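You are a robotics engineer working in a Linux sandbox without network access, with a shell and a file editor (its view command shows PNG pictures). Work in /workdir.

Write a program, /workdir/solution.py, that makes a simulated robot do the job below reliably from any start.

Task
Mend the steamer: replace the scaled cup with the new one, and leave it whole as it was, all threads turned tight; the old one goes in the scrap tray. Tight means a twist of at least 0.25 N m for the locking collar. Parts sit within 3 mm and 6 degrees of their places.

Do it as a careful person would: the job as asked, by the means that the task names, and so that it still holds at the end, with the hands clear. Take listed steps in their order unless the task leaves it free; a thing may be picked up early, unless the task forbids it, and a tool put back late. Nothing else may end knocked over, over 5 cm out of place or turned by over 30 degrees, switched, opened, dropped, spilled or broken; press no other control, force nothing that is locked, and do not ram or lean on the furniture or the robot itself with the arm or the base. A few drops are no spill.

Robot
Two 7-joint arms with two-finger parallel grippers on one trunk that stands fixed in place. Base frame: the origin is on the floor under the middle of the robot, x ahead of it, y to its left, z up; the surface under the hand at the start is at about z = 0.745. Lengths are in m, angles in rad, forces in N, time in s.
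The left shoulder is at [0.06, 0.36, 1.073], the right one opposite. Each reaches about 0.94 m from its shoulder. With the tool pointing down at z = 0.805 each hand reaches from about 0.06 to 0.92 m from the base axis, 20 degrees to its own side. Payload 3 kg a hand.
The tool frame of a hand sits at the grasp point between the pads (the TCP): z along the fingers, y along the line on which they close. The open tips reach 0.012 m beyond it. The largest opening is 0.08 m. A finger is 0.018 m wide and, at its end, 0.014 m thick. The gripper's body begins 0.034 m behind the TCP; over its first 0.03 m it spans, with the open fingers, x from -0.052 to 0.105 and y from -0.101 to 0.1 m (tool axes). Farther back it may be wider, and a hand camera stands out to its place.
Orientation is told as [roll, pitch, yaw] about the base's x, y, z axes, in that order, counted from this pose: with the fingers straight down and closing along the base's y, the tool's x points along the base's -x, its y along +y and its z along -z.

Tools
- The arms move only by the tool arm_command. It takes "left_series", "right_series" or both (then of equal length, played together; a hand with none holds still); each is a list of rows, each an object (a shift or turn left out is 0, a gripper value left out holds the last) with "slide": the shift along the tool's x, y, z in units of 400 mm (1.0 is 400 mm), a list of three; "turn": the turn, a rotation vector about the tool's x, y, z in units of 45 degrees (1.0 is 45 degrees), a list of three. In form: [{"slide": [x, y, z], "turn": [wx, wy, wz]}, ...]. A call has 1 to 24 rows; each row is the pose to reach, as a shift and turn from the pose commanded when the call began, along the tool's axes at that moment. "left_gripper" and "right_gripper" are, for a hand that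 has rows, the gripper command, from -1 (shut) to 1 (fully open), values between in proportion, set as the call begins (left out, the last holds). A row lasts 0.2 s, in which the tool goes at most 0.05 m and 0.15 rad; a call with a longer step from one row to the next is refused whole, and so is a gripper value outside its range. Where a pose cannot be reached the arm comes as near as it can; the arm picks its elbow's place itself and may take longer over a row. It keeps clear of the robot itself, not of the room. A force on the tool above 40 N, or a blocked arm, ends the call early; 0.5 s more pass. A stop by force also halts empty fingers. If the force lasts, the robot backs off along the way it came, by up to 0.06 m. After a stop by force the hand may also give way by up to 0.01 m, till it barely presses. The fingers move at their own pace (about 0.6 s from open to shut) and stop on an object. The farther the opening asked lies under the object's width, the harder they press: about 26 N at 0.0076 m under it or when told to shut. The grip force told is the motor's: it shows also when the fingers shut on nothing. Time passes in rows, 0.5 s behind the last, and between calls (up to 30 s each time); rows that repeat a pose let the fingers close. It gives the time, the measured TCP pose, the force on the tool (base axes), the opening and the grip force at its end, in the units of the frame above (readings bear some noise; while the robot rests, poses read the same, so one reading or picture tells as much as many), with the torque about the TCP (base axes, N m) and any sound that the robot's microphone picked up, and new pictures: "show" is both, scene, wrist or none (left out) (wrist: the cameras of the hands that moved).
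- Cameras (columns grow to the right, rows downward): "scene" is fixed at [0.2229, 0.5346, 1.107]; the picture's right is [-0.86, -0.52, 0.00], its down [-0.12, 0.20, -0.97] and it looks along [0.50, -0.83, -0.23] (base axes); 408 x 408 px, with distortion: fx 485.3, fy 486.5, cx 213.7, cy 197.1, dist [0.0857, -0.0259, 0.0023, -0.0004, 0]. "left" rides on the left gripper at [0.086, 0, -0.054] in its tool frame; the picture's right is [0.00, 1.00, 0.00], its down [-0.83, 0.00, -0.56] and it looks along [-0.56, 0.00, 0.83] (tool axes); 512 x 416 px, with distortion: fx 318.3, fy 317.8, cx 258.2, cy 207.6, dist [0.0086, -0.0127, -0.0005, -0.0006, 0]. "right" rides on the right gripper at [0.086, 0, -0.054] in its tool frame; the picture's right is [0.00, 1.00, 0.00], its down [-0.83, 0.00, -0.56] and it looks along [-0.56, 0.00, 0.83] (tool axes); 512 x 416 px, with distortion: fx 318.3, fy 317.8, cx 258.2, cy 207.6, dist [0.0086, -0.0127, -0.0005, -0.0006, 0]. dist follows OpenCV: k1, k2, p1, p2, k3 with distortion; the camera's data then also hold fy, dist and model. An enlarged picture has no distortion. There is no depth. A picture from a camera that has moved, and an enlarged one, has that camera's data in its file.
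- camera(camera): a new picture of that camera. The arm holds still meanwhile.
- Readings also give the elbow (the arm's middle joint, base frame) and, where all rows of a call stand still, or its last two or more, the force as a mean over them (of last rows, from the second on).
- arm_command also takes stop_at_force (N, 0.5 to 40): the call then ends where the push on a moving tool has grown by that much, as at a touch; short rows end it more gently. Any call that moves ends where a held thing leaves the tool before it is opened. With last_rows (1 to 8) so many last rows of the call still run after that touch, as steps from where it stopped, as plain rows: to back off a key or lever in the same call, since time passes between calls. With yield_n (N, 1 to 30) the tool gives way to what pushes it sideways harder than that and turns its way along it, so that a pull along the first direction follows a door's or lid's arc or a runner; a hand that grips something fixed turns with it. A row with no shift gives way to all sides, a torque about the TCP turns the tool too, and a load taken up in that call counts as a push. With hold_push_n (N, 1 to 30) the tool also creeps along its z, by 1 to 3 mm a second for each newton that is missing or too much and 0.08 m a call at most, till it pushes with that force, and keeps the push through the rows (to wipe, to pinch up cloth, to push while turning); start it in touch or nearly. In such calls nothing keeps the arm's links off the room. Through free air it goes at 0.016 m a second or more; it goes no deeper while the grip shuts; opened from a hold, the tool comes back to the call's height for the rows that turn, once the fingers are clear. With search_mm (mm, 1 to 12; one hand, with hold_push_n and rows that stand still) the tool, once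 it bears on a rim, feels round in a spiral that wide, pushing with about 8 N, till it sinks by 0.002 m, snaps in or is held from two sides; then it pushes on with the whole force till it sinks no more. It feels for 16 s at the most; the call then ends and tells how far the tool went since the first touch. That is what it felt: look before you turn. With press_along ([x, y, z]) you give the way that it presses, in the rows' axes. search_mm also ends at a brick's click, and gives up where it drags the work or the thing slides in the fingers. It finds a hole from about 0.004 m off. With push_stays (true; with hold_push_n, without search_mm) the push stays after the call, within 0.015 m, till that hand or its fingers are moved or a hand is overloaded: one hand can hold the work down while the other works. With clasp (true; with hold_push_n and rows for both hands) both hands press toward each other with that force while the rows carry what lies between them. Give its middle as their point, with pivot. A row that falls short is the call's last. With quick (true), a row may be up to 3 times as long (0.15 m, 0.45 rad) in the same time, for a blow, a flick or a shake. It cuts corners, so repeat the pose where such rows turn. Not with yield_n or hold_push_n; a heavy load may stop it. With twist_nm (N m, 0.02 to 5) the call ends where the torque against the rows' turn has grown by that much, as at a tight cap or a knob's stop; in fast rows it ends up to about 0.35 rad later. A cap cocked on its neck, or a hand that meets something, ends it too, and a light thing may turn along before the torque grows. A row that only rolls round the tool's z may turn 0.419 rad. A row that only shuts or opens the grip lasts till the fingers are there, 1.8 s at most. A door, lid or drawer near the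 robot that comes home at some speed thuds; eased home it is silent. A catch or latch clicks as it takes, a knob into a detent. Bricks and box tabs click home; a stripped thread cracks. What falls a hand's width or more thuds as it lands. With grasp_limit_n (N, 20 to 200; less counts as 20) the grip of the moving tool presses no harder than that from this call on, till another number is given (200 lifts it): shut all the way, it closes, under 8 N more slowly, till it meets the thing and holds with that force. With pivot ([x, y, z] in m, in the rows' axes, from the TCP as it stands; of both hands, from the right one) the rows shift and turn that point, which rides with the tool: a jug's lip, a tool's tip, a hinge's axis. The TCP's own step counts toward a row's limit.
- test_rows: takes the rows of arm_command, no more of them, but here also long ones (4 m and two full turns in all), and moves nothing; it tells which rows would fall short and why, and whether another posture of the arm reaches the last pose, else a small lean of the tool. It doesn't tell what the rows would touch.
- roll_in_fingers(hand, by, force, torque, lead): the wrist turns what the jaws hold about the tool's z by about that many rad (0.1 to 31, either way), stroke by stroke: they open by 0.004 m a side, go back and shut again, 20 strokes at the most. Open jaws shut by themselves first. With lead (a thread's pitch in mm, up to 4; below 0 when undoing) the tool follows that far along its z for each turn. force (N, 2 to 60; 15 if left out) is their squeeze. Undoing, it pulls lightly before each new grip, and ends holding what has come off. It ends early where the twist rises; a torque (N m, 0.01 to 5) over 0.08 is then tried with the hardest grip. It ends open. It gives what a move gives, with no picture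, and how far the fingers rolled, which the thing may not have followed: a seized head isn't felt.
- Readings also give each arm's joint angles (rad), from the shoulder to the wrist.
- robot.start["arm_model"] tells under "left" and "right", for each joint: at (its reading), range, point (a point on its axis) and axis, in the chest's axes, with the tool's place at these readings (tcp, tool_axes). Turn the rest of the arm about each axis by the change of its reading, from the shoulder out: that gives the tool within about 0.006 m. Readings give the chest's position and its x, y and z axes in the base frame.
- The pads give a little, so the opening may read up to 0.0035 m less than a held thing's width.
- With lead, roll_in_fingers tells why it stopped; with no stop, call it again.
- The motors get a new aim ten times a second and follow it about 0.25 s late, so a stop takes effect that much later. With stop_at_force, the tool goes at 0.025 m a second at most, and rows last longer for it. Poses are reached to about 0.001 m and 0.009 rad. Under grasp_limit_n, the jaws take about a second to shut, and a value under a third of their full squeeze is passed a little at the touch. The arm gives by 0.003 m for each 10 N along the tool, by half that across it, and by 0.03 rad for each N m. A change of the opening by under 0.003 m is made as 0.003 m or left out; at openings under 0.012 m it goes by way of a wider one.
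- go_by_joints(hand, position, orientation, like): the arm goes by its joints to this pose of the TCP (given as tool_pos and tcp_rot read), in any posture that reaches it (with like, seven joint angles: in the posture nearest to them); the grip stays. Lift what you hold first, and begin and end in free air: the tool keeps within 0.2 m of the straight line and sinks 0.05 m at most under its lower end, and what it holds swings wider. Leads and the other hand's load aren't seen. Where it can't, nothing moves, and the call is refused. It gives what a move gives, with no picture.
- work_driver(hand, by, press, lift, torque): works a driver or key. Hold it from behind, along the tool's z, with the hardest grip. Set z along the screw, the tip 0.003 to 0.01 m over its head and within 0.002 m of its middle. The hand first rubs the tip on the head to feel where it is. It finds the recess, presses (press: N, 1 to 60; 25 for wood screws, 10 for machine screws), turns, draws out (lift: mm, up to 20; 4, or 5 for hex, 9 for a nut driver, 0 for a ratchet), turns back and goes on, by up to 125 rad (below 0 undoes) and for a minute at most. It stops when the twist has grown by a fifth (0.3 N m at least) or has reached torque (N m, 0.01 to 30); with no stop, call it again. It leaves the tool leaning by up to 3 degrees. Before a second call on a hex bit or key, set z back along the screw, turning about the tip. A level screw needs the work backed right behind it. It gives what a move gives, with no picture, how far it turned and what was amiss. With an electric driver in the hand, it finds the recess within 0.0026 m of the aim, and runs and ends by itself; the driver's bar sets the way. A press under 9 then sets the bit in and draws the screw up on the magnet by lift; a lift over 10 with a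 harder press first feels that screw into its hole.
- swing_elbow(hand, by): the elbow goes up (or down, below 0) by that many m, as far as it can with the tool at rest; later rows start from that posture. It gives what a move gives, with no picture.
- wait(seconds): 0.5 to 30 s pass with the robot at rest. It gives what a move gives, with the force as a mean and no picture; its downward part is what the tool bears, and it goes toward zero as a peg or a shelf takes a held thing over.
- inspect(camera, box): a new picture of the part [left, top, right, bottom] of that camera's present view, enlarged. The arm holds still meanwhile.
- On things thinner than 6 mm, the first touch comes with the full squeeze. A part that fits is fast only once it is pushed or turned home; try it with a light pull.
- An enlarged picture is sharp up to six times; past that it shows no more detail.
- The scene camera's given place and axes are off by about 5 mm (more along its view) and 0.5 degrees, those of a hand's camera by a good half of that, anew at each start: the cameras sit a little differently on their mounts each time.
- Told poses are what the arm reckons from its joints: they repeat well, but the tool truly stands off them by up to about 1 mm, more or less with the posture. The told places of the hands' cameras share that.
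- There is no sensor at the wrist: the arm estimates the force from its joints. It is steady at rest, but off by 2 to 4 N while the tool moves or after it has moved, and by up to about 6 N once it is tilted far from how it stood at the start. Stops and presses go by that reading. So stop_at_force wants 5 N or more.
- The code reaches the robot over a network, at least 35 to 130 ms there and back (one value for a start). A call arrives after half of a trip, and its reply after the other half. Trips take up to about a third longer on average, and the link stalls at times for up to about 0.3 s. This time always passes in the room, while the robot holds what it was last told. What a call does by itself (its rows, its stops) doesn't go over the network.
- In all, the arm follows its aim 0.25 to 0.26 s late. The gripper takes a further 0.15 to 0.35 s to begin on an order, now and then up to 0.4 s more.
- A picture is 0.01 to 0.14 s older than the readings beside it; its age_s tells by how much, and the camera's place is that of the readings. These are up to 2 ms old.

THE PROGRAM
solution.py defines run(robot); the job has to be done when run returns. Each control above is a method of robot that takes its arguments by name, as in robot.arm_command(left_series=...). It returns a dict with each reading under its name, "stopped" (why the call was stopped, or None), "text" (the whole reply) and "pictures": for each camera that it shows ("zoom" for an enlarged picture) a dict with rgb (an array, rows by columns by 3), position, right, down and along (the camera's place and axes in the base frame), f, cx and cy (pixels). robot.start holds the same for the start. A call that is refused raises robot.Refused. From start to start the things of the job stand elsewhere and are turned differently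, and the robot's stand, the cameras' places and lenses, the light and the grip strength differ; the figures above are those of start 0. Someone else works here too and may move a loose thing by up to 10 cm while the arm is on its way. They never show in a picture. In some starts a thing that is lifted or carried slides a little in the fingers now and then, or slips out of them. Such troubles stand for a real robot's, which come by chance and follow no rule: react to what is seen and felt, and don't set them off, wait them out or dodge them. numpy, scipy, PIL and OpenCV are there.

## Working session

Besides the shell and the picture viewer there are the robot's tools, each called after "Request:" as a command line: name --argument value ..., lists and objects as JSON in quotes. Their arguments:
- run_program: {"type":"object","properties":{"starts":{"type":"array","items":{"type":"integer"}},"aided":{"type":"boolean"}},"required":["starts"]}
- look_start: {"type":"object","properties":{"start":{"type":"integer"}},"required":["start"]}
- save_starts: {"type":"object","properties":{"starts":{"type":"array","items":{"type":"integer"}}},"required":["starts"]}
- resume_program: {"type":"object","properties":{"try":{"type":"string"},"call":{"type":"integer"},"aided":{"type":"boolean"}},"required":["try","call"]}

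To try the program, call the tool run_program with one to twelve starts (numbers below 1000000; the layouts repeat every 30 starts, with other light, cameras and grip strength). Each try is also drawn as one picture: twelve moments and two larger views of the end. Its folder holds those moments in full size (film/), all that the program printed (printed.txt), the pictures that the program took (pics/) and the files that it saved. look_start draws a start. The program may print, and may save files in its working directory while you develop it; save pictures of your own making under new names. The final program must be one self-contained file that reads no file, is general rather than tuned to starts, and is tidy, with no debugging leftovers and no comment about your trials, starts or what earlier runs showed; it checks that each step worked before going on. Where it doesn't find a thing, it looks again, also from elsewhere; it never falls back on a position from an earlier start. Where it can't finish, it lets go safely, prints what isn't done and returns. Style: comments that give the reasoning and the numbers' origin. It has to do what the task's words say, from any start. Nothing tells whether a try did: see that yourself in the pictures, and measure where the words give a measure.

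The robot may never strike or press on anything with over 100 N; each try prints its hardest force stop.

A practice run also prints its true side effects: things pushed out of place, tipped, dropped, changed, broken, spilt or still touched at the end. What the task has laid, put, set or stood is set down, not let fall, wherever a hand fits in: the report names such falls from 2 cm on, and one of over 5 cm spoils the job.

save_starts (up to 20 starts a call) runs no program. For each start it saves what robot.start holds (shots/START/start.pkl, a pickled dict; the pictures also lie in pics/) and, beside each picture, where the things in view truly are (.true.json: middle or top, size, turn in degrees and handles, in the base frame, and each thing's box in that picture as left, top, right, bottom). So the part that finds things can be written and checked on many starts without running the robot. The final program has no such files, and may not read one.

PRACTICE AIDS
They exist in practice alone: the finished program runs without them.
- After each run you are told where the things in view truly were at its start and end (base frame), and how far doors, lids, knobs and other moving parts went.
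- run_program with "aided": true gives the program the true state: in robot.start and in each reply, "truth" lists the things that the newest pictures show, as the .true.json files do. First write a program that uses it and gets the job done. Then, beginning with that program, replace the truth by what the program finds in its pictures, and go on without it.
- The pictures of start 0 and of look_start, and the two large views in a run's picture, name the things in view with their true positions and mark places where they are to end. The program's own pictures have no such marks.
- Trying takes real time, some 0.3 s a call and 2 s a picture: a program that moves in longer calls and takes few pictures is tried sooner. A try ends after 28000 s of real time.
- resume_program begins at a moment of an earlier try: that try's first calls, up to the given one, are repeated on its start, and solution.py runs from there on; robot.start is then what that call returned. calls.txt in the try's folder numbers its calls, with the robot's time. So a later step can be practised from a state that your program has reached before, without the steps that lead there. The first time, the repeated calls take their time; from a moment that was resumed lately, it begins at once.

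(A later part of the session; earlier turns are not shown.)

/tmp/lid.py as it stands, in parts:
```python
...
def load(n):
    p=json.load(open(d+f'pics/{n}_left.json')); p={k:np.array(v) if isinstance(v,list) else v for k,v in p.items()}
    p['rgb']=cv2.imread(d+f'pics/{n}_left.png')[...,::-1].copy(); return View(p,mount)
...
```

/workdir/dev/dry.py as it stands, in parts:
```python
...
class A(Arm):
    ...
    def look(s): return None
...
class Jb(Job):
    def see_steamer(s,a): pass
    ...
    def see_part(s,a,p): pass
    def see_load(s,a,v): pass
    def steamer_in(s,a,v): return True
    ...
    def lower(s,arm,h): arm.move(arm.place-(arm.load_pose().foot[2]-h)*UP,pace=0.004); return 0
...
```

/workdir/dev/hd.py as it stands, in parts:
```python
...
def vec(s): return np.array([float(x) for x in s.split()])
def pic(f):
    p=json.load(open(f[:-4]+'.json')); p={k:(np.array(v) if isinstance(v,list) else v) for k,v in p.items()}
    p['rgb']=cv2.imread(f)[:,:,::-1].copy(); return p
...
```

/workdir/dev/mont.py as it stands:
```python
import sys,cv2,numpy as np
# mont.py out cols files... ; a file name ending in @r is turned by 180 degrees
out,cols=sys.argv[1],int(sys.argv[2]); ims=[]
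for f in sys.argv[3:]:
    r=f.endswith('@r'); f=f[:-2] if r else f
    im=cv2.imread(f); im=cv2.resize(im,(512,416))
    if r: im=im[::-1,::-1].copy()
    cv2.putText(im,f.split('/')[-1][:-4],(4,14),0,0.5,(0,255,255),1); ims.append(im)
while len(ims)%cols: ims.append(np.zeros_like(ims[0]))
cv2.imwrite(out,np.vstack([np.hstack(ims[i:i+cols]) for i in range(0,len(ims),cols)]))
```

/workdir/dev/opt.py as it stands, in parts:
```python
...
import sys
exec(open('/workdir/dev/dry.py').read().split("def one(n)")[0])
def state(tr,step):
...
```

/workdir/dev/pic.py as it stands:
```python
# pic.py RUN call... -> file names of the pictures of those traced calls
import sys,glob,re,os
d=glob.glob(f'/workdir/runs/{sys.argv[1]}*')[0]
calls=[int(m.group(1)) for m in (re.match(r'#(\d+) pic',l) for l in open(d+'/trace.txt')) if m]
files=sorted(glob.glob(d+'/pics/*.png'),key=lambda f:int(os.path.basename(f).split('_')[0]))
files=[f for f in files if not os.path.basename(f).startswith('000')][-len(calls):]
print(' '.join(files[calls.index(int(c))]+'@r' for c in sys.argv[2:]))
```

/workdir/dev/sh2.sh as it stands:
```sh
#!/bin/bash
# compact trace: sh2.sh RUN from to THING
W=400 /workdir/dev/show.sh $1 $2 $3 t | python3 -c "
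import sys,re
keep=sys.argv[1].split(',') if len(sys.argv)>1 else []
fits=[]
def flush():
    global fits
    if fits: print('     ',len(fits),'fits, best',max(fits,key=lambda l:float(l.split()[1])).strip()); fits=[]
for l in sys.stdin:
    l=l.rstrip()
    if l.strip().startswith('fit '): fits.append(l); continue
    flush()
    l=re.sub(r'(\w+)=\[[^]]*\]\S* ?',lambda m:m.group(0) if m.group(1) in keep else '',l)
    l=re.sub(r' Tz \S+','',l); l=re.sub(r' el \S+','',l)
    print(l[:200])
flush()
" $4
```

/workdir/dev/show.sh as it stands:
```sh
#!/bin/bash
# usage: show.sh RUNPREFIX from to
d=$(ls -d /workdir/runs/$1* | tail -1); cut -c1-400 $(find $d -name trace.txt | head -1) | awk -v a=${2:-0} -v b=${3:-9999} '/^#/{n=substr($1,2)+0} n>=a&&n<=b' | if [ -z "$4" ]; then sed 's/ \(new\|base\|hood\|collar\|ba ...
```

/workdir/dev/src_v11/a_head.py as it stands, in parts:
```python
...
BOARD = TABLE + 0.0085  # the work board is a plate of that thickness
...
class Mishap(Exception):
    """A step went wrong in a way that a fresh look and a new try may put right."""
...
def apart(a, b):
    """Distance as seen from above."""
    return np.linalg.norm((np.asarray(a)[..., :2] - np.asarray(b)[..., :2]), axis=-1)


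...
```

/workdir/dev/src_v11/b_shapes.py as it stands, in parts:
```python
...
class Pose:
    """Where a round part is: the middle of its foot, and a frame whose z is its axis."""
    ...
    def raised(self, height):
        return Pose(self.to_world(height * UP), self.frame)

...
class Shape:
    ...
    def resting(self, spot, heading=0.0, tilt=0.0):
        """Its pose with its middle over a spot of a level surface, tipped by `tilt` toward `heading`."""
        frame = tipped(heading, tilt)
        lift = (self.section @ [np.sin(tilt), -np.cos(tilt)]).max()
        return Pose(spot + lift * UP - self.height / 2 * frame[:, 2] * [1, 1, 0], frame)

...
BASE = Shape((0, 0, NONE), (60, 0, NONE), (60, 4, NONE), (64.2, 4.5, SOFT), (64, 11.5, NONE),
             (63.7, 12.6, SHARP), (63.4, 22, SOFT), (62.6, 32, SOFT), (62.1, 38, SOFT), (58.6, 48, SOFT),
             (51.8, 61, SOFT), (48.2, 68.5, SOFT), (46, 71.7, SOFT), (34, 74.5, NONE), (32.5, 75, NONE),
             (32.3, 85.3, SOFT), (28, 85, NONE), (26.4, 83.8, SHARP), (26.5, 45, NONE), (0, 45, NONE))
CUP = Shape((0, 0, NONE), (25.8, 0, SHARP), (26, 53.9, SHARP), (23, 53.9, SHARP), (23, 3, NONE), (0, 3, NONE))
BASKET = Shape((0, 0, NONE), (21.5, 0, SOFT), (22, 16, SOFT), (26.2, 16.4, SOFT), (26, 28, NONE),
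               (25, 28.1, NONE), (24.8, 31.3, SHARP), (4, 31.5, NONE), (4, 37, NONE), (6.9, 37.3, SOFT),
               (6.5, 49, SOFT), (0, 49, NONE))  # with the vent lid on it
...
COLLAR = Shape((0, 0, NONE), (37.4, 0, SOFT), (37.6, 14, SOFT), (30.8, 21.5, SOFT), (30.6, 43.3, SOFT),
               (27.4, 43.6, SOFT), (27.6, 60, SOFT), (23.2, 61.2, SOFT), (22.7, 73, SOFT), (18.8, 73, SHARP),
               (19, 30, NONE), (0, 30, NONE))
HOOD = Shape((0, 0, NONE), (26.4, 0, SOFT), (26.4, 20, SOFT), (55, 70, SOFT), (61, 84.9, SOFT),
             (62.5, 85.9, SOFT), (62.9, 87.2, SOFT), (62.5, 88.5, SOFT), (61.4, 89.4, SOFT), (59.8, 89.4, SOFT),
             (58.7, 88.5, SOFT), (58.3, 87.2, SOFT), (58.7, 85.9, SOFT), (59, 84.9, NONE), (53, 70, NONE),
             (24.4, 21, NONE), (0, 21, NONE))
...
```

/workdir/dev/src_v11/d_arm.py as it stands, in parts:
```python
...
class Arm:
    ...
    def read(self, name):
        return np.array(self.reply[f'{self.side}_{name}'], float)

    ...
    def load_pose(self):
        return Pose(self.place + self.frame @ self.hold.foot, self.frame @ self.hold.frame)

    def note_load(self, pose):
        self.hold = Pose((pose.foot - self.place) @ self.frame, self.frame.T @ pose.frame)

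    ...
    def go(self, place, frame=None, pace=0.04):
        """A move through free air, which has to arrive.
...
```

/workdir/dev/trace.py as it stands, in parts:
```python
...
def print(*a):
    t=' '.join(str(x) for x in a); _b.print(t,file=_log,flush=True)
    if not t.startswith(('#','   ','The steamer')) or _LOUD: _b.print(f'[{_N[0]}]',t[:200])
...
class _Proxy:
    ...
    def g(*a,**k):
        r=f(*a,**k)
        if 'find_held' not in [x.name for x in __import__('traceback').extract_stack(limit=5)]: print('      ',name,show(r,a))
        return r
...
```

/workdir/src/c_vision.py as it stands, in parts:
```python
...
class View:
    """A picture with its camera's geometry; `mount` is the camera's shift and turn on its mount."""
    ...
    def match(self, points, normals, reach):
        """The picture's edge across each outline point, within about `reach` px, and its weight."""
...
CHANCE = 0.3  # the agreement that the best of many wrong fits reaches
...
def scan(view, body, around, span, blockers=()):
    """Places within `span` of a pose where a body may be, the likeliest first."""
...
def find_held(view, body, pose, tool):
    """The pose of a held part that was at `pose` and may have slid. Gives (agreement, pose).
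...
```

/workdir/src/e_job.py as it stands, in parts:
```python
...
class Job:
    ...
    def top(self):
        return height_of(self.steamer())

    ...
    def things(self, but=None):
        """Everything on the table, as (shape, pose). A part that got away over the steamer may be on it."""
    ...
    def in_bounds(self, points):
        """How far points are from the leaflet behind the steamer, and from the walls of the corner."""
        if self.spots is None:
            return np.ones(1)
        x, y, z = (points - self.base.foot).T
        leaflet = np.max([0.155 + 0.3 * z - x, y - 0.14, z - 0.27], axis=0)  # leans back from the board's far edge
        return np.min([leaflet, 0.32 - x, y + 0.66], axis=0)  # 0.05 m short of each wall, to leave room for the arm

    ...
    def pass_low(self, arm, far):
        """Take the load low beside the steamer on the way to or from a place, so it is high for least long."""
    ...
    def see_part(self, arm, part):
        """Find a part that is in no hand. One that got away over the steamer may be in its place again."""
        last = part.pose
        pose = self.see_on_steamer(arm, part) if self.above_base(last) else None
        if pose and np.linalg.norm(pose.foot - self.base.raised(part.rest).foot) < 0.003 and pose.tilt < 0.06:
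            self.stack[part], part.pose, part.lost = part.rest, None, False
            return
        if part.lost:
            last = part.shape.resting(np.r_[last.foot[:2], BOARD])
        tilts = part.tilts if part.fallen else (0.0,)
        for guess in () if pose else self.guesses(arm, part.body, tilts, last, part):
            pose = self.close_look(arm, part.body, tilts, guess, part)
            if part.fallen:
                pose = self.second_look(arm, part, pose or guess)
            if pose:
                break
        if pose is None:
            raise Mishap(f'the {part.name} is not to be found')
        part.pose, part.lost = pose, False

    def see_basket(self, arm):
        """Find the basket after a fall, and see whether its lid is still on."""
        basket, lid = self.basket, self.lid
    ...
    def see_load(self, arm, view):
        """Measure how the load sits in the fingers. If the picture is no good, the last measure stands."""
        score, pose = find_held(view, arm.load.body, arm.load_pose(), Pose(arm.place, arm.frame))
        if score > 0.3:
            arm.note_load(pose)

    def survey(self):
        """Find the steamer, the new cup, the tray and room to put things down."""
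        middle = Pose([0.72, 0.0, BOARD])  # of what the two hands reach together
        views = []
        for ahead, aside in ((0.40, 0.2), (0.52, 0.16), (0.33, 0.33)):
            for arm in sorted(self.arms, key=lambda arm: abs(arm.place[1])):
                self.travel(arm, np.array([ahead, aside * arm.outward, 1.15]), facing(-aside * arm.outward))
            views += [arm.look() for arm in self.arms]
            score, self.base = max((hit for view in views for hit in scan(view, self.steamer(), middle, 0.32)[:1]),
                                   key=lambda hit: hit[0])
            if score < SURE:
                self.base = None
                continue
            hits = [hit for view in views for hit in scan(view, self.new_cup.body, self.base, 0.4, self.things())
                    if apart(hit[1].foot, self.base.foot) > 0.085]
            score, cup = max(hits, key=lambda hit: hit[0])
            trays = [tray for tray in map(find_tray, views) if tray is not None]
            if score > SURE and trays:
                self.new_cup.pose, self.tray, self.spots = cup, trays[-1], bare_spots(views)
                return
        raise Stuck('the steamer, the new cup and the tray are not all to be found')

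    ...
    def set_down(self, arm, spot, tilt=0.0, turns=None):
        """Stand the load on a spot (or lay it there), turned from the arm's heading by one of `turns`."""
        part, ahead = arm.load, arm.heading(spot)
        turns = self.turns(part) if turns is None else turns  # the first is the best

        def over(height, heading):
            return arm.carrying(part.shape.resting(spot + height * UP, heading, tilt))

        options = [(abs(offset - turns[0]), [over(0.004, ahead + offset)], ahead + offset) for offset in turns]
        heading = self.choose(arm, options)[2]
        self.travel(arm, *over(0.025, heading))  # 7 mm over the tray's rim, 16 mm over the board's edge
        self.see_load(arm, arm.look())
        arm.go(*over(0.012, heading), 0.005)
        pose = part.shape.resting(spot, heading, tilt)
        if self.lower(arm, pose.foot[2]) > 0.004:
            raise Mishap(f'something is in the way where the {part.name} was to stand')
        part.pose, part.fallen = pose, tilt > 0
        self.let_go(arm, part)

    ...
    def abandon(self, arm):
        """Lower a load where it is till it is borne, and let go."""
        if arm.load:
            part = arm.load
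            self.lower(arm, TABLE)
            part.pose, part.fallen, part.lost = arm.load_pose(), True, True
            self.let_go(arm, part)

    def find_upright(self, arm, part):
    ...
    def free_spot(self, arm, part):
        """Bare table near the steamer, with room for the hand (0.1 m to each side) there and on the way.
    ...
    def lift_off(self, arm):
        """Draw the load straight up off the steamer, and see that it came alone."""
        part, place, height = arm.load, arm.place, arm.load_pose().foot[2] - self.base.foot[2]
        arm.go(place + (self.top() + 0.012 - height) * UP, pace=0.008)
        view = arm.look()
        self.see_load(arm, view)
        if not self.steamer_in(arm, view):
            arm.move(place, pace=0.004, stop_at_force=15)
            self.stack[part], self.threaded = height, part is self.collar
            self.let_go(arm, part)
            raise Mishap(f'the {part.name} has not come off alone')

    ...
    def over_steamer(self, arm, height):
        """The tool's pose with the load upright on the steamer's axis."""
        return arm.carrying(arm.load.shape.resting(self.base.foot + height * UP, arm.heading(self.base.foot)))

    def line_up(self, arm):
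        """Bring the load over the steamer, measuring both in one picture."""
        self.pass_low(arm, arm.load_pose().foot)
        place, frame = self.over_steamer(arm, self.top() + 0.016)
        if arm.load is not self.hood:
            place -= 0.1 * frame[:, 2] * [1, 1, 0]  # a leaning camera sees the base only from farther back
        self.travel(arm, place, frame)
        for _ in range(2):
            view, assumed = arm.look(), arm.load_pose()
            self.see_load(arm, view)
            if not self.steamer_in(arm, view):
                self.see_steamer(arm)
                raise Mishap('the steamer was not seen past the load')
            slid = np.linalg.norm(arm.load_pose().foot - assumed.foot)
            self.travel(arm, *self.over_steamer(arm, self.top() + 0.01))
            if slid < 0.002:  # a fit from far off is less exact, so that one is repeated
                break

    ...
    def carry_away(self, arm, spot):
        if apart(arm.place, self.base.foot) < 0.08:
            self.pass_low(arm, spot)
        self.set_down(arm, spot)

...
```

```bash
cd /workdir; dev/sh2.sh 076_start127 28 50 hood | cut -c1-250; dev/sh2.sh 076_start126 170 192 new | cut -c1-200; dev/sh2.sh 076_start121 226 244 new | cut -c1-200
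```

```text
#28 44.2 l set_fingers<shut_on<grasp [0.7588 0.1640 0.9609] [-0.52 -0.01 0.02] F [-2 -0 -1] w 0.0027 q[-0.1 0.6 0.3 1.5 0.4 0.9 -0.0]
#29 45.8 l _move2<go<lift_off [0.7591 0.1636 0.9854] [-0.52 -0.01 0.03] F [1 -1 -2] w 0.0027 q[-0.1 0.6 0.3 1.5 0.4 1.0 -0.0] heard: pop
#30 pic left lift_off<fetch<take_off hood=[0.760 0.109 0.959]y-89 
       find_held 0.62 [0.7606 0.1095 0.9141] tilt 0.4  shift [0.0 0.4 0.2]
      1 fits, best fit 0.83 [0.7602 0.1099 0.7538]
#31 48.0 l _move2<go<travel [0.7588 0.2835 0.9791] [-0.52 -0.01 0.18] F [0 -2 -2] w 0.0027 q[-0.2 0.5 0.3 1.6 0.5 0.9 -0.1]
#32 50.0 l _move2<go<travel [0.7596 0.2818 0.8402] [-0.52 -0.02 0.18] F [1 -1 -1] w 0.0027 q[-0.2 0.8 0.3 1.7 0.5 0.7 -0.2]
#34 53.0 l _move2<go<travel [0.7604 0.5364 0.8404] [-0.52 -0.01 0.55] F [0 -2 -2] w 0.0024 q[-0.5 0.8 0.2 1.6 0.6 0.8 -0.2]
#35 53.9 l tuck_elbow<travel<set_down [0.7605 0.5362 0.8402] [-0.52 -0.01 0.55] F [0 -2 -2] w 0.0024 q[-0.5 0.8 0.2 1.6 0.6 0.8 -0.2] left hand out of reach, approached as far as the arm can: row 1
#36 pic left set_down<carry_away<take_off hood=[0.796 0.474 0.812]16y-60 
       find_held 0.18 [0.8019 0.4847 0.7576] tilt 3.9  shift [-8.0 -4.7 15.5]
#37 55.5 l _move2<go<set_down [0.7618 0.5365 0.8286] [-0.53 -0.01 0.55] F [-0 -2 -0] w 0.0024 q[-0.5 0.8 0.2 1.5 0.6 0.8 -0.2]
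#38 57.0 l _move2<lower<set_down [0.7615 0.5361 0.8229] [-0.53 -0.01 0.55] F [0 -1 -0] w 0.0024 q[-0.5 0.8 0.2 1.5 0.6 0.8 -0.2] stopped in row 4 (left hand): force
#39 58.2 l _move2<lower<set_down [0.7619 0.5368 0.8210] [-0.54 -0.02 0.55] F [1 -1 -0] w 0.0024 q[-0.5 0.8 0.2 1.5 0.6 0.7 -0.2] stopped in row 4 (left hand): force
take off the face hood: something is in the way where the face hood was to stand
#40 59.8 l back_off<attempt<run [0.7619 0.5368 0.8209] [-0.54 -0.02 0.55] F [0 -1 0] w 0.0024 q[-0.5 0.8 0.2 1.5 0.6 0.7 -0.2]
#41 60.7 l tuck_elbow<back_off<attempt [0.7618 0.5368 0.8209] [-0.54 -0.02 0.55] F [0 -1 0] w 0.0024 q[-0.5 0.8 0.2 1.5 0.6 0.7 -0.2] left hand out of reach, approached as far as the arm can: row 1
#42 62.6 l _move2<back_off<attempt [0.7620 0.5365 0.8610] [-0.53 -0.02 0.54] F [2 -1 -3] w 0.0024 q[-0.5 0.8 0.2 1.6 0.6 0.8 -0.2]
#44 63.7 l _move2<go<travel [0.7619 0.5365 0.8410] [-0.52 -0.01 0.54] F [0 -1 -2] w 0.0024 q[-0.5 0.8 0.2 1.5 0.6 0.8 -0.2]
#45 64.5 l tuck_elbow<travel<set_down [0.7620 0.5364 0.8410] [-0.52 -0.01 0.54] F [0 -1 -2] w 0.0024 q[-0.5 0.8 0.2 1.5 0.6 0.8 -0.2] left hand out of reach, approached as far as the arm can: row 1
#46 pic left set_down<carry_away<take_off hood=[0.797 0.474 0.813]16y-60 
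       find_held 0.15 [0.8019 0.4854 0.7598] tilt 4.1  shift [-6.8 -3.5 13.8]
#47 66.3 l _move2<go<set_down [0.7615 0.5365 0.8277] [-0.52 -0.01 0.54] F [0 -2 -1] w 0.0024 q[-0.5 0.8 0.2 1.5 0.6 0.8 -0.2]
#48 67.6 l _move2<lower<set_down [0.7612 0.5365 0.8234] [-0.52 -0.01 0.54] F [1 -1 -2] w 0.0024 q[-0.5 0.8 0.2 1.5 0.6 0.7 -0.2] stopped in row 4 (left hand): force
#49 68.8 l _move2<lower<set_down [0.7616 0.5367 0.8227] [-0.52 -0.01 0.54] F [1 -1 -1] w 0.0024 q[-0.5 0.8 0.2 1.5 0.6 0.7 -0.2] stopped in row 3 (left hand): force
take off the face hood: something is in the way where the face hood was to stand
#50 70.3 l back_off<attempt<run [0.7611 0.5362 0.8229] [-0.52 -0.01 0.54] F [1 -0 -1] w 0.0024 q[-0.5 0.8 0.2 1.5 0.6 0.7 -0.2]
#170 pic right look_at<calibrate<arm_for new=[0.850 0.250 0.781]y-178 
      1 fits, best fit 0.94 [0.8115 0.1044 0.7576]
#171 324.8 r _move2<go<travel [0.6842 0.0256 1.1370] [-0.00 -0.05 0.55] F [-1 1 1] w 0.0799 q[0.5 0.6 0.1 1.0 -0.1 1.4 0.0]
#172 pic right look_at<calibrate<arm_for new=[0.850 0.250 0.781]y-178 
      1 fits, best fit 0.90 [0.8124 0.1042 0.7586]
       calibrate 0.90 [2.0 -0.3 4.7 -2.3 -4.4 2.3] [0.8121 0.1085 0.7539]
#173 328.1 r _move2<go<travel [0.9295 -0.2495 0.9267] [-0.00 -0.50 0.13] F [-1 -0 1] w 0.0799 q[0.1 1.1 0.0 0.9 -0.0 0.6 0.0]
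#174 pic right look_at<close_look<see_part new=[0.850 0.250 0.781]y-178 
      2 fits, best fit 0.30 [1.0454 -0.2225 0.7534]
       likeliest None
#175 330.5 r _move2<go<travel [0.9129 -0.3184 1.0026] [-0.29 -0.28 0.96] F [-1 -1 1] w 0.0799 q[-0.1 0.9 0.2 1.0 -0.1 0.9 -0.8]
#176 pic right look_at<<genexpr><guesses new=[0.850 0.250 0.781]y-178 
#177 334.4 r _move2<go<travel [0.8968 -0.1876 1.0014] [0.29 -0.28 -0.72] F [-1 -1 1] w 0.0799 q[0.3 0.9 -0.1 0.9 0.1 0.9 0.9]
#178 pic right look_at<<genexpr><guesses new=[0.850 0.250 0.781]y-178 
#179 337.2 r _move2<go<travel [0.6193 -0.2337 1.1207] [0.00 -0.00 0.00] F [-0 -1 0] w 0.0799 q[0.2 0.0 -0.0 1.9 0.0 1.2 0.2]
#180 pic right overviews<guesses<see_part new=[0.850 0.250 0.781]y-178 
#181 339.3 r _move2<go<travel [0.6203 -0.0820 1.1189] [-0.00 0.00 -0.29] F [-2 -0 1] w 0.0799 q[0.4 0.2 0.1 1.7 -0.0 1.3 0.8]
#182 pic right overviews<guesses<see_part new=[0.850 0.250 0.781]y-178 
#183 342.4 r _move2<go<travel [0.6196 -0.3828 1.1205] [0.00 0.00 0.29] F [-1 -0 1] w 0.0799 q[0.1 0.0 -0.1 1.9 0.0 1.2 -0.3]
#184 pic right overviews<guesses<see_part new=[0.850 0.250 0.781]y-178 
#185 346.7 r _move2<go<travel [0.7030 -0.1953 0.8870] [0.01 -0.00 0.25] F [0 -1 1] w 0.0799 q[0.3 0.6 -0.0 1.8 0.0 0.8 -0.0]
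#186 pic right look_at<close_look<see_part new=[0.850 0.250 0.781]y-178 
      1 fits, best fit 0.23 [0.7019 -0.1766 0.7574]
       likeliest None
#187 349.6 r _move2<go<travel [0.6205 -0.1821 1.1205] [0.00 0.00 -0.10] F [-2 -1 1] w 0.0799 q[0.4 0.1 -0.1 1.8 0.0 1.2 0.4]
#188 pic right overviews<guesses<see_part new=[0.850 0.250 0.781]y-178 
put on the new cup: the new cup is not to be found
#189 352.2 l back_off<attempt<run [0.3415 0.3808 1.1436] [0.00 -0.01 -0.01] F [-1 -1 1] w 0.072 q[0.1 -0.9 -0.1 2.6 -0.1 1.4 0.1]
#190 355.0 r _move2<go<travel [0.9290 -0.2512 0.9264] [-0.00 -0.50 0.12] F [-0 1 1] w 0.0799 q[0.1 1.1 -0.0 0.9 0.0 0.6 -0.0]
#191 pic right look_at<close_look<see_part new=[0.850 0.250 0.781]y-178 
      2 fits, best fit 0.31 [1.0447 -0.2201 0.7533]
       likeliest None
#192 357.4 r _move2<go<travel [0.9128 -0.3175 1.0032] [-0.30 -0.27 0.97] F [-2 2 0] w 0.0799 q[-0.0 0.9 0.1 1.0 -0.1 0.8 -0.9]
#226 pic right overviews<see_tray<scrapped new=[0.818 0.026 0.781]y142 
       find_tray [ 0.72375 -0.36125  0.7575 ]
#227 392.7 r _move2<go<travel [0.7195 -0.3604 0.8898] [0.00 0.01 0.00] F [-0 0 -2] w 0.072 q[0.2 0.6 -0.2 1.8 0.1 0.8 -0.1]
#228 pic right look_at<close_look<see_part new=[0.818 0.026 0.781]y142 
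      2 fits, best fit 0.88 [0.7245 -0.3613 0.7568]
       likeliest 0.88 [0.7246 -0.3613 0.7834] tilt 0
#229 394.7 r _move2<go<travel [0.9151 -0.3591 0.9333] [-0.00 -0.45 0.00] F [2 -0 -2] w 0.072 q[0.1 1.0 -0.2 1.1 0.2 0.7 -0.1]
#230 pic right look_at<close_look<see_part new=[0.818 0.026 0.781]y142 
      2 fits, best fit 0.25 [1.0305 -0.3569 0.7535]
       likeliest None
#231 397.0 r _move2<go<travel [0.8941 -0.4252 1.0102] [-0.26 -0.24 0.83] F [1 2 -1] w 0.072 q[-0.1 0.9 -0.0 1.0 0.1 0.9 -0.9]
#232 pic right look_at<<genexpr><guesses new=[0.818 0.026 0.781]y142 
#233 400.7 r _move2<go<travel [0.8948 -0.2916 1.0100] [0.26 -0.24 -0.83] F [1 0 -2] w 0.072 q[0.3 0.9 -0.3 1.0 0.2 0.9 0.8]
#234 pic right look_at<<genexpr><guesses new=[0.818 0.026 0.781]y142 
#235 403.6 r _move2<go<travel [0.6196 -0.3593 1.1192] [-0.00 -0.00 0.00] F [0 -0 -3] w 0.072 q[0.3 0.0 -0.3 1.9 -0.0 1.2 0.0]
#236 pic right overviews<guesses<see_part new=[0.818 0.026 0.781]y142 
#237 405.8 r _move2<go<travel [0.6199 -0.2069 1.1205] [0.00 0.00 -0.29] F [1 0 -2] w 0.072 q[0.4 0.1 -0.1 1.9 0.0 1.2 0.6]
#238 pic right overviews<guesses<see_part new=[0.818 0.026 0.781]y142 
#239 408.3 r _move2<go<travel [0.6194 -0.4012 1.1203] [0.00 -0.01 0.08] F [-1 1 -1] w 0.072 q[0.2 0.0 -0.3 1.9 0.0 1.2 -0.2]
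#240 pic right overviews<guesses<see_part new=[0.818 0.026 0.781]y142 
#241 410.8 r _move2<go<travel [0.6206 -0.3080 1.1195] [-0.01 0.00 -0.10] F [1 1 -2] w 0.072 q[0.3 0.0 -0.2 1.9 -0.0 1.2 0.2]
#242 pic right overviews<guesses<see_part new=[0.818 0.026 0.781]y142 
put on the new cup: the new cup is not to be found
#243 413.5 l back_off<attempt<run [0.3400 0.3792 1.1435] [0.00 0.00 0.00] F [2 -0 2] w 0.0801 q[0.1 -0.9 -0.1 2.6 -0.1 1.4 0.0]
#244 416.1 r _move2<go<travel [0.9143 -0.3580 0.9315] [0.00 -0.45 0.01] F [2 0 -2] w 0.072 q[0.1 1.0 -0.2 1.1 0.2 0.6 -0.1]
```

```bash
cd /workdir; python3 dev/mont.py dev/m.png 3 $(python3 dev/pic.py 076_start127 30 36) $(python3 dev/pic.py 076_start126 3 4 174) $(python3 dev/pic.py 076_start121 3); dev/sh2.sh 076_start126 0 6 new | cut -c1-200
```

```text
#1 1.8 r _move2<go<travel [0.3995 -0.2006 1.1502] [-0.00 -0.00 0.20] F [-0 -2 0] w 0.0799 q[0.3 -0.6 0.1 2.4 0.1 1.3 0.2]
#2 3.0 l _move2<go<travel [0.4002 0.1995 1.1498] [0.00 -0.00 -0.20] F [0 -0 1] w 0.0799 q[0.2 -0.6 0.2 2.4 0.1 1.3 0.1]
#3 pic left survey<attempt<run new=[0.850 0.250 0.781]y-178 
#4 pic right survey<attempt<run new=[0.850 0.250 0.781]y-178 
       find_tray [ 0.7225 -0.1575  0.7575]
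       find_tray [ 0.7275 -0.1675  0.7575]
#5 13.2 r _move2<go<travel [0.3398 -0.3796 1.1426] [0.00 0.01 0.00] F [-0 -2 1] w 0.0799 q[0.1 -0.9 -0.1 2.6 -0.1 1.4 0.0]
#6 16.0 l _move2<go<travel [0.7860 0.1208 1.0036] [0.00 0.00 -0.32] F [-1 1 1] w 0.0799 q[0.2 0.8 0.1 1.0 -0.1 1.3 0.0]
```

View /workdir/dev/m.png

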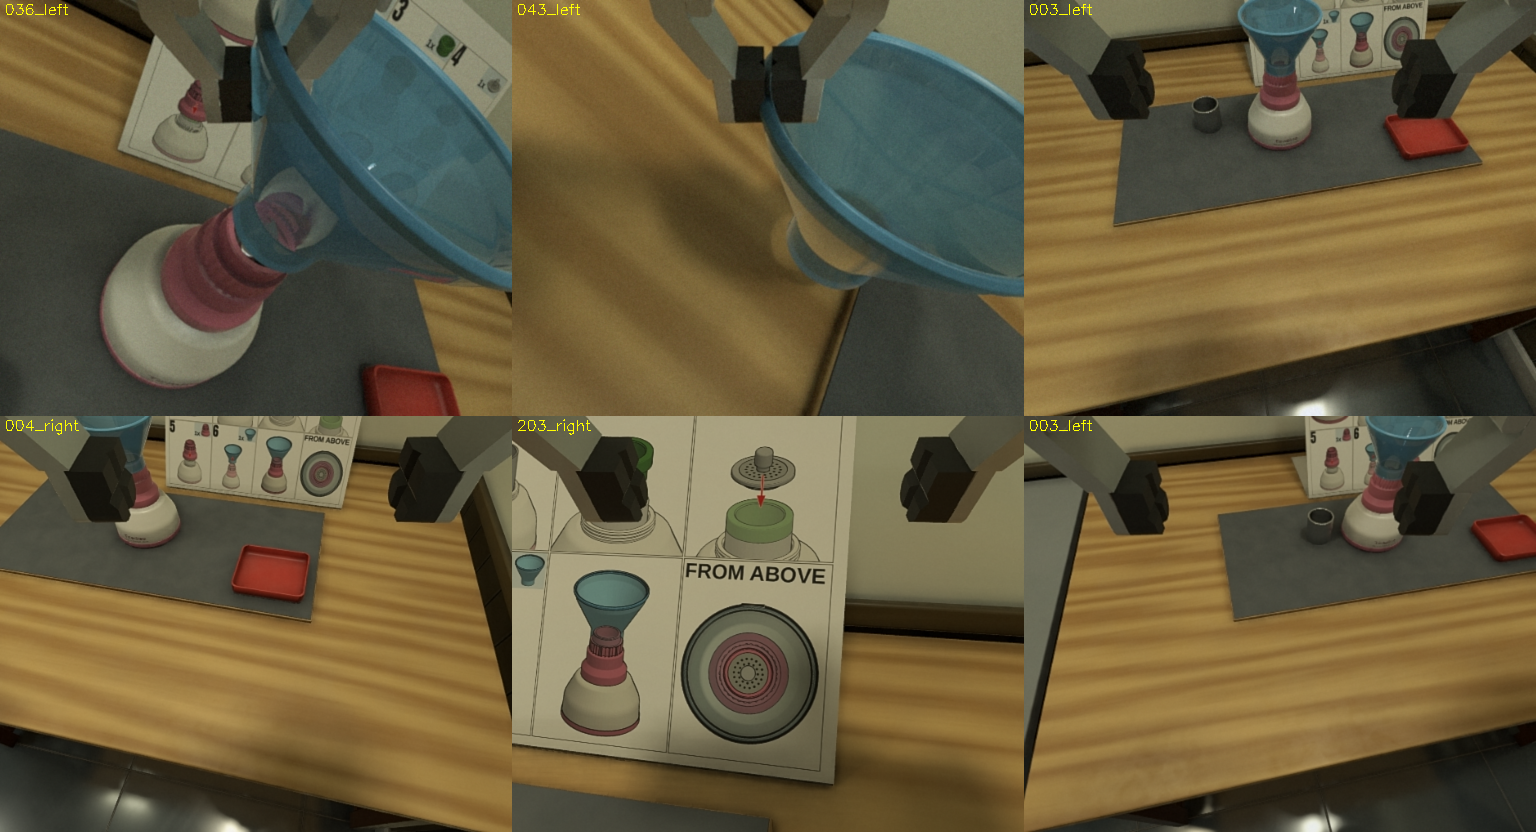

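```bash
cd /workdir; python3 - <<'E'
import glob,re,collections,numpy as np
S=collections.defaultdict(list)
for f in sorted(glob.glob('runs/0[4-9]*/trace.txt')):
    L=open(f).read().split('\n')
    for a,b in zip(L,L[1:]):
        m=re.match(r' +find_held (\S+) (\[.*?\]) tilt (\S+) +shift \[(.*)\]',b)
        if m and ' pic ' in a:
            s=float(m[1]); sh=np.array(m[4].split(),float); S[a.split()[3].split('<')[0]].append(s)
            if s<0.42 or np.linalg.norm(sh)>6: print(f[5:17],a.split()[0],a.split()[3][:28],m[1],'tilt',m[3],sh,re.findall(r'(\w+)=\[[^]]*\](\d+)y',a))
for k,v in S.items(): print(k,len(v),np.percentile(v,[0,1,5,50]).round(2))
E
cat > dev/sv.py <<'E'
# the survey's choice of the new cup, over all recorded first pictures
exec(open('/workdir/dev/hd.py').read())
from multiprocessing import Pool
def one(d):
    L=open(d+'/trace.txt').read().split('\n')
    m=[re.search(r'new=\[([^]]*)\]',l) for l in L[:5] if 'survey' in l and ' pic ' in l]; m=[x for x in m if x]
    fs=sorted(glob.glob(d+'/pics/00[34]_*.png'))
    if not m or len(fs)!=2: return
    N=vec(m[0][1]); views=[View(pic(f),np.zeros(6)) for f in fs]
    body=[(BASE,0.),(CUP,.045),(BASKET,.083),(COLLAR,.075),(HOOD,.136)]
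    sc,base=max((h for v in views for h in scan(v,body,Pose([.72,0,BOARD]),.32)[:1]),key=lambda h:h[0])
    hits=[h for v in views for h in scan(v,[(CUP,0.)],base,.4,[(s,base.raised(z)) for s,z in body]) if apart(h[1].foot,base.foot)>.085]
    B=lambda p:(lambda x,y,z:min(max(.155-x,y-.14),.32-x))(*(p.foot-base.foot))>0.026
    t=max([h[0] for h in hits if apart(h[1].foot,N)<.02]+[0]); f=max((h for h in hits if apart(h[1].foot,N)>.04),key=lambda h:h[0]); g=max((h for h in hits if apart(h[1].foot,N)>.04 and B(h[1])),key=lambda h:h[0])
    return os.path.basename(d),sc,t,f[0],(f[1].foot-base.foot)[:2].round(2),g[0],(g[1].foot-base.foot)[:2].round(2),(N-base.foot)[:2].round(2)
if __name__=='__main__':
    ds={}
    for d in sorted(glob.glob('/workdir/runs/0[3-9]*')):
        if os.path.exists(d+'/trace.txt') and 'survey' in open(d+'/trace.txt').read(900): ds[d.split('start')[1]]=d
    R=[r for r in Pool(2).map(one,list(ds.values())[-56:]) if r]; print(len(R))
    for r in sorted(R,key=lambda r:r[2]-r[3])[:12]: print('%s steamer %.2f true %.2f false %.2f %s | in bounds %.2f %s | cup %s'%r)
    print('true',np.percentile([r[2] for r in R],[0,5,50]).round(2),'false in bounds',np.percentile([r[5] for r in R],[50,95,100]).round(2),'steamer',min(r[1] for r in R), 'cup x',np.percentile([r[7][0] for r in R],[0,100]))
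E
time OMP_NUM_THREADS=1 python3 dev/sv.py
```

```text
041_start9/t #151 set_down<stand_up<find_uprig 0.79 tilt 5.5 [-3.5 -0.9 -4.9] []
047_start101 #266 line_up<put_on<put_in 0.53 tilt 1.4 [-2.4  0.9  6. ] [('hood', '2')]
047_start106 #175 line_up<put_on<put_in 0.63 tilt 1.1 [-0.6  0.6  7.9] []
047_start107 #274 line_up<put_on<put_in 0.41 tilt 2.4 [-1.5  0.9  1.8] [('hood', '2')]
055_start10/ #85 set_down<stand_up<find_uprig 0.68 tilt 68.2 [ 7.8 -0.5 -1.2] [('hood', '73')]
055_start10/ #184 lift_off<fetch<take_off 0.76 tilt 1.4 [-6.6 -0.9  0.6] []
057_start132 #29 lift_off<fetch<take_off 0.48 tilt 0.4 [-1.6  0.1  5.8] [('hood', '3')]
057_start142 #100 set_down<carry_away<take_off 0.51 tilt 0.6 [-1.4 -0.4  7.4] []
057_start147 #94 lift_off<fetch<take_off 0.71 tilt 0.5 [-0.7 -0.6  7. ] []
057_start147 #178 line_up<put_on<put_in 0.76 tilt 0.3 [-0.8 -0.9  6.3] []
057_start148 #199 line_up<put_on<put_in 0.79 tilt 1.3 [-2.2  1.3  5.8] [('collar', '2')]
058_start170 #38 set_down<carry_away<take_off 0.54 tilt 2.1 [-2.1 -0.1  5.8] [('hood', '2')]
058_start175 #179 line_up<put_on<put_in 0.62 tilt 0.8 [-0.5  0.3  6.8] []
064_start185 #201 set_down<carry_away<take_off 0.49 tilt 16.5 [-14.2   1.1  10.9] [('lid', '136')]
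072_start117 #304 set_down<stand_up<find_uprig 0.40 tilt 90.2 [-0.8  0.9 -0.5] [('sca', '90')]
075_start119 #88 set_down<stand_up<find_uprig 0.83 tilt 3.7 [-5.5 -0.2  6.1] [('collar', '2')]
076_start123 #113 set_down<stand_up<find_uprig 0.69 tilt 9.8 [-6.6 -2.8 13.4] [('collar', '2')]
076_start127 #36 set_down<carry_away<take_off 0.18 tilt 3.9 [-8.  -4.7 15.5] [('hood', '16')]
076_start127 #46 set_down<carry_away<take_off 0.15 tilt 4.1 [-6.8 -3.5 13.8] [('hood', '16')]
076_start127 #56 set_down<carry_away<take_off 0.16 tilt 3.7 [-6.6 -3.8 14.7] [('hood', '16')]
076_start127 #66 set_down<carry_away<take_off 0.16 tilt 3.7 [-6.3 -4.  14.7] [('hood', '16')]
076_start127 #76 set_down<carry_away<take_off 0.16 tilt 3.4 [-7.2 -3.4 15.4] [('hood', '15')]
076_start127 #86 set_down<carry_away<take_off 0.16 tilt 3.8 [-4.  -6.1 14.1] [('hood', '16')]
076_start127 #96 set_down<carry_away<clear_ha 0.15 tilt 4.0 [-4.7 -4.8 13.8] [('hood', '16')]
076_start127 #106 set_down<carry_away<clear_ha 0.17 tilt 3.8 [-3.2 -5.  13.4] [('hood', '16')]
076_start127 #116 set_down<carry_away<clear_ha 0.15 tilt 2.7 [-6.5 -3.3 15.1] [('hood', '16')]
076_start127 #126 set_down<carry_away<clear_ha 0.15 tilt 2.8 [-6.4 -3.4 15.1] [('hood', '16')]
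076_start127 #136 set_down<carry_away<clear_ha 0.16 tilt 3.2 [-6.2 -4.1 15.4] [('hood', '16')]
076_start127 #146 set_down<carry_away<clear_ha 0.18 tilt 3.9 [-1.4 -6.4 12.9] [('hood', '16')]
lift_off 274 [0.43 0.45 0.49 0.71]
set_down 375 [0.15 0.16 0.48 0.73]
line_up 270 [0.41 0.44 0.47 0.72]
56
076_start121 steamer 0.77 true 0.55 false 0.56 [ 0.24 -0.26] | in bounds 0.38 [0.07 0.1 ] | cup [0.02 0.12]
076_start126 steamer 0.82 true 0.59 false 0.59 [ 0.26 -0.34] | in bounds 0.39 [0.1  0.14] | cup [0.04 0.14]
057_start148 steamer 0.83 true 0.62 false 0.62 [ 0.25 -0.3 ] | in bounds 0.37 [-0.02  0.33] | cup [-0.03  0.22]
059_start156 steamer 0.82 true 0.59 false 0.59 [ 0.25 -0.34] | in bounds 0.38 [0.02 0.1 ] | cup [0.04 0.14]
061_start193 steamer 0.80 true 0.59 false 0.58 [ 0.24 -0.28] | in bounds 0.37 [0.06 0.12] | cup [-0.09  0.27]
061_start181 steamer 0.82 true 0.55 false 0.54 [ 0.22 -0.27] | in bounds 0.40 [ 0.02 -0.29] | cup [0.01 0.12]
076_start111 steamer 0.85 true 0.58 false 0.57 [ 0.25 -0.28] | in bounds 0.41 [0.   0.34] | cup [-0.    0.24]
076_start124 steamer 0.83 true 0.61 false 0.59 [ 0.24 -0.27] | in bounds 0.46 [0.04 0.23] | cup [-0.    0.23]
061_start189 steamer 0.79 true 0.54 false 0.52 [ 0.2  -0.27] | in bounds 0.44 [0.11 0.35] | cup [0.   0.16]
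058_start154 steamer 0.86 true 0.54 false 0.52 [ 0.24 -0.28] | in bounds 0.45 [0.04 0.27] | cup [-0.    0.23]
047_start107 steamer 0.84 true 0.55 false 0.52 [ 0.2  -0.27] | in bounds 0.42 [0.04 0.34] | cup [-0.05  0.18]
076_start130 steamer 0.82 true 0.60 false 0.54 [ 0.21 -0.26] | in bounds 0.38 [0.16 0.29] | cup [-0.04  0.12]
true [0.52 0.55 0.64] false in bounds [0.41 0.47 0.51] steamer 0.7468511752301595 cup x [-0.09  0.06]
real	4m2.021s
user	7m56.791s
sys	0m0.777s
```

```bash
cd /workdir; python3 - <<'E'
import sys; sys.path.insert(0,'dev'); from ed import *
sub(J,"        if self.spots is None:\n            return np.ones(1)","        if self.base is None:\n            return np.ones(1)")
sub(J,'''            hits = [hit for view in views for hit in scan(view, self.new_cup.body, self.base, 0.4, self.things())
                    if apart(hit[1].foot, self.base.foot) > 0.085]
''','''            # The leaflet shows drawings of round parts, which from afar do as well as the cup.
            hits = [hit for view in views for hit in scan(view, self.new_cup.body, self.base, 0.4, self.things())
                    if apart(hit[1].foot, self.base.foot) > 0.085 and self.in_bounds(hit[1].foot) > CUP.radius]
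''')
sub(J,'''        if pose is None:
            raise Mishap(f'the {part.name} is not to be found')
''','''        if pose is None:
            if not part.fallen:  # the next search begins on the steamer's other side, which may take the other arm
                side = 1 if last.foot[1] < self.base.foot[1] else -1
                part.pose, part.lost = Pose(self.base.foot + [-0.05, 0.2 * side, 0]), True
            raise Mishap(f'the {part.name} is not to be found')
''')
sub(J,'''        """Measure how the load sits in the fingers. If the picture is no good, the last measure stands."""
        score, pose = find_held(view, arm.load.body, arm.load_pose(), Pose(arm.place, arm.frame))
        if score > 0.3:
            arm.note_load(pose)
''','''        """Measure how the load sits in the fingers; tells whether it is still near enough to its grip for that."""
        score, pose = find_held(view, arm.load.body, arm.load_pose(), Pose(arm.place, arm.frame))
        if score > CHANCE:
            arm.note_load(pose)
        return score > CHANCE
''')
sub(J,'''        self.see_load(arm, arm.look())
        arm.go(*over(0.012, heading), 0.005)
        pose = part.shape.resting(spot, heading, tilt)
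        if self.lower(arm, pose.foot[2]) > 0.004:
            raise Mishap(f'something is in the way where the {part.name} was to stand')
        part.pose, part.fallen = pose, tilt > 0
''','''        seen = self.see_load(arm, arm.look())  # if not, it hangs lower than thought, and only the touch counts
        if seen:
            arm.go(*over(0.012, heading), 0.005)
        pose = part.shape.resting(spot, heading, tilt)
        if self.lower(arm, pose.foot[2]) > 0.004 and seen:
            self.spots = self.spots[apart(self.spots, spot) > 0.05]
            raise Mishap(f'something is in the way where the {part.name} was to stand')
        part.pose, part.fallen = pose, tilt > 0 or not seen
''')
sub(J,'''            self.see_load(arm, view)
            if not self.steamer_in(arm, view):
                self.see_steamer(arm)
''','''            if not self.see_load(arm, view):
                self.carry_away(arm, self.free_spot(arm, part))
                raise Mishap(f'the {part.name} has slid so far that it has to be taken anew')
            if not self.steamer_in(arm, view):
                self.see_steamer(arm)
''')
sub(J,'''        self.pass_low(arm, arm.load_pose().foot)
        place, frame = self.over_steamer(arm, self.top() + 0.016)
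        if arm.load is not self.hood:
''','''        part = arm.load
        self.pass_low(arm, arm.load_pose().foot)
        place, frame = self.over_steamer(arm, self.top() + 0.016)
        if part is not self.hood:
''')
s=open('dev/dry.py').read().replace("def see_load(s,a,v): pass","def see_load(s,a,v): return True"); open('dev/dry.py','w').write(s)
E
for s in 125 128; do grep -n "above\|40 N\|40\.[0-9] N" runs/076_start$s/trace.txt | cut -c1-330; done; dev/sh2.sh 076_start126 272 278 | cut -c1-260; dev/sh2.sh 076_start124 350 362 hood| cut -c1-200
```

```text
963:#230 384.3 r _move2<go<travel [0.5744 0.0159 0.8275] [0.00 0.01 0.70] F [-0 -0 1] Tz 0.12 w 0.0747 el -0.25 q[0.3 0.6 0.3 1.9 -0.3 0.7 0.1] stopped in row 3 (right hand): the force on the tool passed its limit at 40 N (the readings are from after the stop); the commanded pose is now the measured one
715:#207 343.7 l set_fingers<shut_on<grasp [0.3601 -0.1198 0.8017] [0.00 -0.00 -1.01] F [-0 -0 -0] Tz 0.02 w 0.0535 el 0.19 q[0.7 0.5 0.3 2.1 -0.3 0.5 0.2] stopped in row 1 (left hand): the force on the tool passed its limit at 40 N (the readings are from after the stop); the commanded pose is now the measured one
#272 482.5 r _move2<go<travel [0.6202 -0.1835 1.1209] [0.01 0.00 -0.10] F [-1 -2 1] w 0.0799 q[0.8 0.1 -0.5 1.8 0.1 1.2 0.4]
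#273 pic right overviews<guesses<see_part 
put on the new cup: the new cup is not to be found
#274 485.2 l back_off<attempt<run [0.3416 0.3808 1.1435] [0.00 -0.01 -0.01] F [-0 1 2] w 0.072 q[0.1 -0.9 -0.1 2.6 -0.1 1.4 0.0]
#275 487.3 r _move2<go<travel [0.4198 -0.3214 1.1336] [-0.01 -0.00 -0.02] F [-1 -2 2] w 0.0799 q[0.7 -0.7 -0.5 2.5 -0.3 1.3 0.4] the right forearm leant on something, up to 31 N | stopped in row 8 (ri
clear the hands: the right arm was stopped: stopped in row 8 (right hand): the arm was blocked; the commanded pose is now the measured one
#276 488.9 l back_off<attempt<run [0.3419 0.3815 1.1435] [0.00 -0.01 -0.01] F [0 1 1] w 0.072 q[0.1 -0.9 -0.1 2.6 -0.1 1.4 0.0] the right forearm leant on something, up to 22 N
#277 490.2 r tuck_elbow<back_off<attempt [0.4198 -0.3225 1.1344] [-0.00 -0.00 -0.02] F [-1 0 1] w 0.0799 q[0.3 -0.6 -0.2 2.5 -0.1 1.3 0.2] right hand out of reach, approached as far as the arm can: ro
#278 491.6 r _move2<go<travel [0.3396 -0.3799 1.1429] [0.00 0.00 -0.01] F [-0 -0 0] w 0.0799 q[0.2 -0.9 -0.2 2.6 -0.2 1.4 0.1]
Not done: put on the new cup; put on the herb basket; put on the locking collar; tighten the collar; put on the face hood; press the hood home; check the work
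#350 pic right look_at<both_sides<second_look hood=[0.342 -0.050 0.789]180y-147 
      54 fits, best fit 0.88 [0.3407 -0.0493 0.8356]
       likeliest 0.88 [0.3407 -0.0493 0.7909] tilt 180
      111 fits, best fit 0.86 [0.3423 -0.0513 0.8367]
       find_askew 0.85 [0.3412 -0.0499 0.7913] tilt 179
! fallen face hood [ 0.341 -0.049  0.791] [180.  -4.]
#352 715.8 r _move2<go<travel [0.3149 -0.0262 0.8603] [-0.14 -0.91 -0.56] F [-0 -0 -0] w 0.0296 q[2.5 0.8 -1.2 2.5 -0.0 0.8 1.9]
#353 716.8 r _move2<go<travel [0.3125 -0.0242 0.8581] [-0.01 -0.95 -0.72] F [1 -1 -0] w 0.0296 q[2.6 0.9 -1.2 2.5 0.1 0.8 2.0]
#354 717.8 r tuck_elbow<travel<approach [0.3123 -0.0241 0.8581] [-0.01 -0.95 -0.72] F [0 -1 -0] w 0.0296 q[2.5 0.9 -1.2 2.5 -0.1 0.8 2.1] right hand out of reach, approached as far as the arm can: row
#355 718.8 r _move2<go<travel [0.3126 -0.0239 0.8535] [0.00 -0.95 -0.74] F [1 0 1] w 0.0296 q[2.5 0.9 -1.2 2.5 -0.1 0.8 2.1]
#356 720.7 r set_fingers<approach<stand_up [0.3126 -0.0240 0.8535] [0.00 -0.95 -0.73] F [1 0 1] w 0.0727 q[2.5 0.9 -1.2 2.5 -0.1 0.8 2.1]
#357 pic right approach<stand_up<find_upright hood=[0.342 -0.050 0.789]180y-147 
      1 fits, best fit 0.72 [0.3405 -0.0493 0.8351]
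#358 723.6 r _move2<approach<stand_up [0.3412 -0.0498 0.8267] [0.00 -0.95 -0.73] F [1 0 1] w 0.0727 q[2.5 1.0 -1.2 2.5 0.2 0.7 1.9]
#359 725.5 r set_fingers<shut_on<stand_up [0.3408 -0.0498 0.8270] [0.01 -0.95 -0.74] F [0 -2 3] w 0.0536 q[2.5 1.0 -1.2 2.5 0.2 0.7 1.9]
#360 727.0 r _move2<go<stand_up [0.3409 -0.0499 0.8519] [-0.00 -0.95 -0.74] F [0 -0 -1] w 0.0436 q[2.5 1.0 -1.2 2.5 0.2 0.7 1.9] stopped in row 5 (right hand): the held thing left the tool; the comman
put on the face hood: the face hood slipped out of the fingers
#361 728.6 l back_off<attempt<run [0.3397 0.3794 1.1435] [0.00 -0.00 0.00] F [-1 0 1] w 0.0722 q[0.1 -0.9 -0.1 2.6 -0.1 1.4 0.0]
#362 729.7 r tuck_elbow<back_off<attempt [0.3408 -0.0498 0.8518] [-0.00 -0.95 -0.73] F [1 0 0] w 0.0 q[2.5 0.8 -1.2 2.5 -0.1 0.7 2.1] right hand out of reach, approached as far as the arm can: row 1
```

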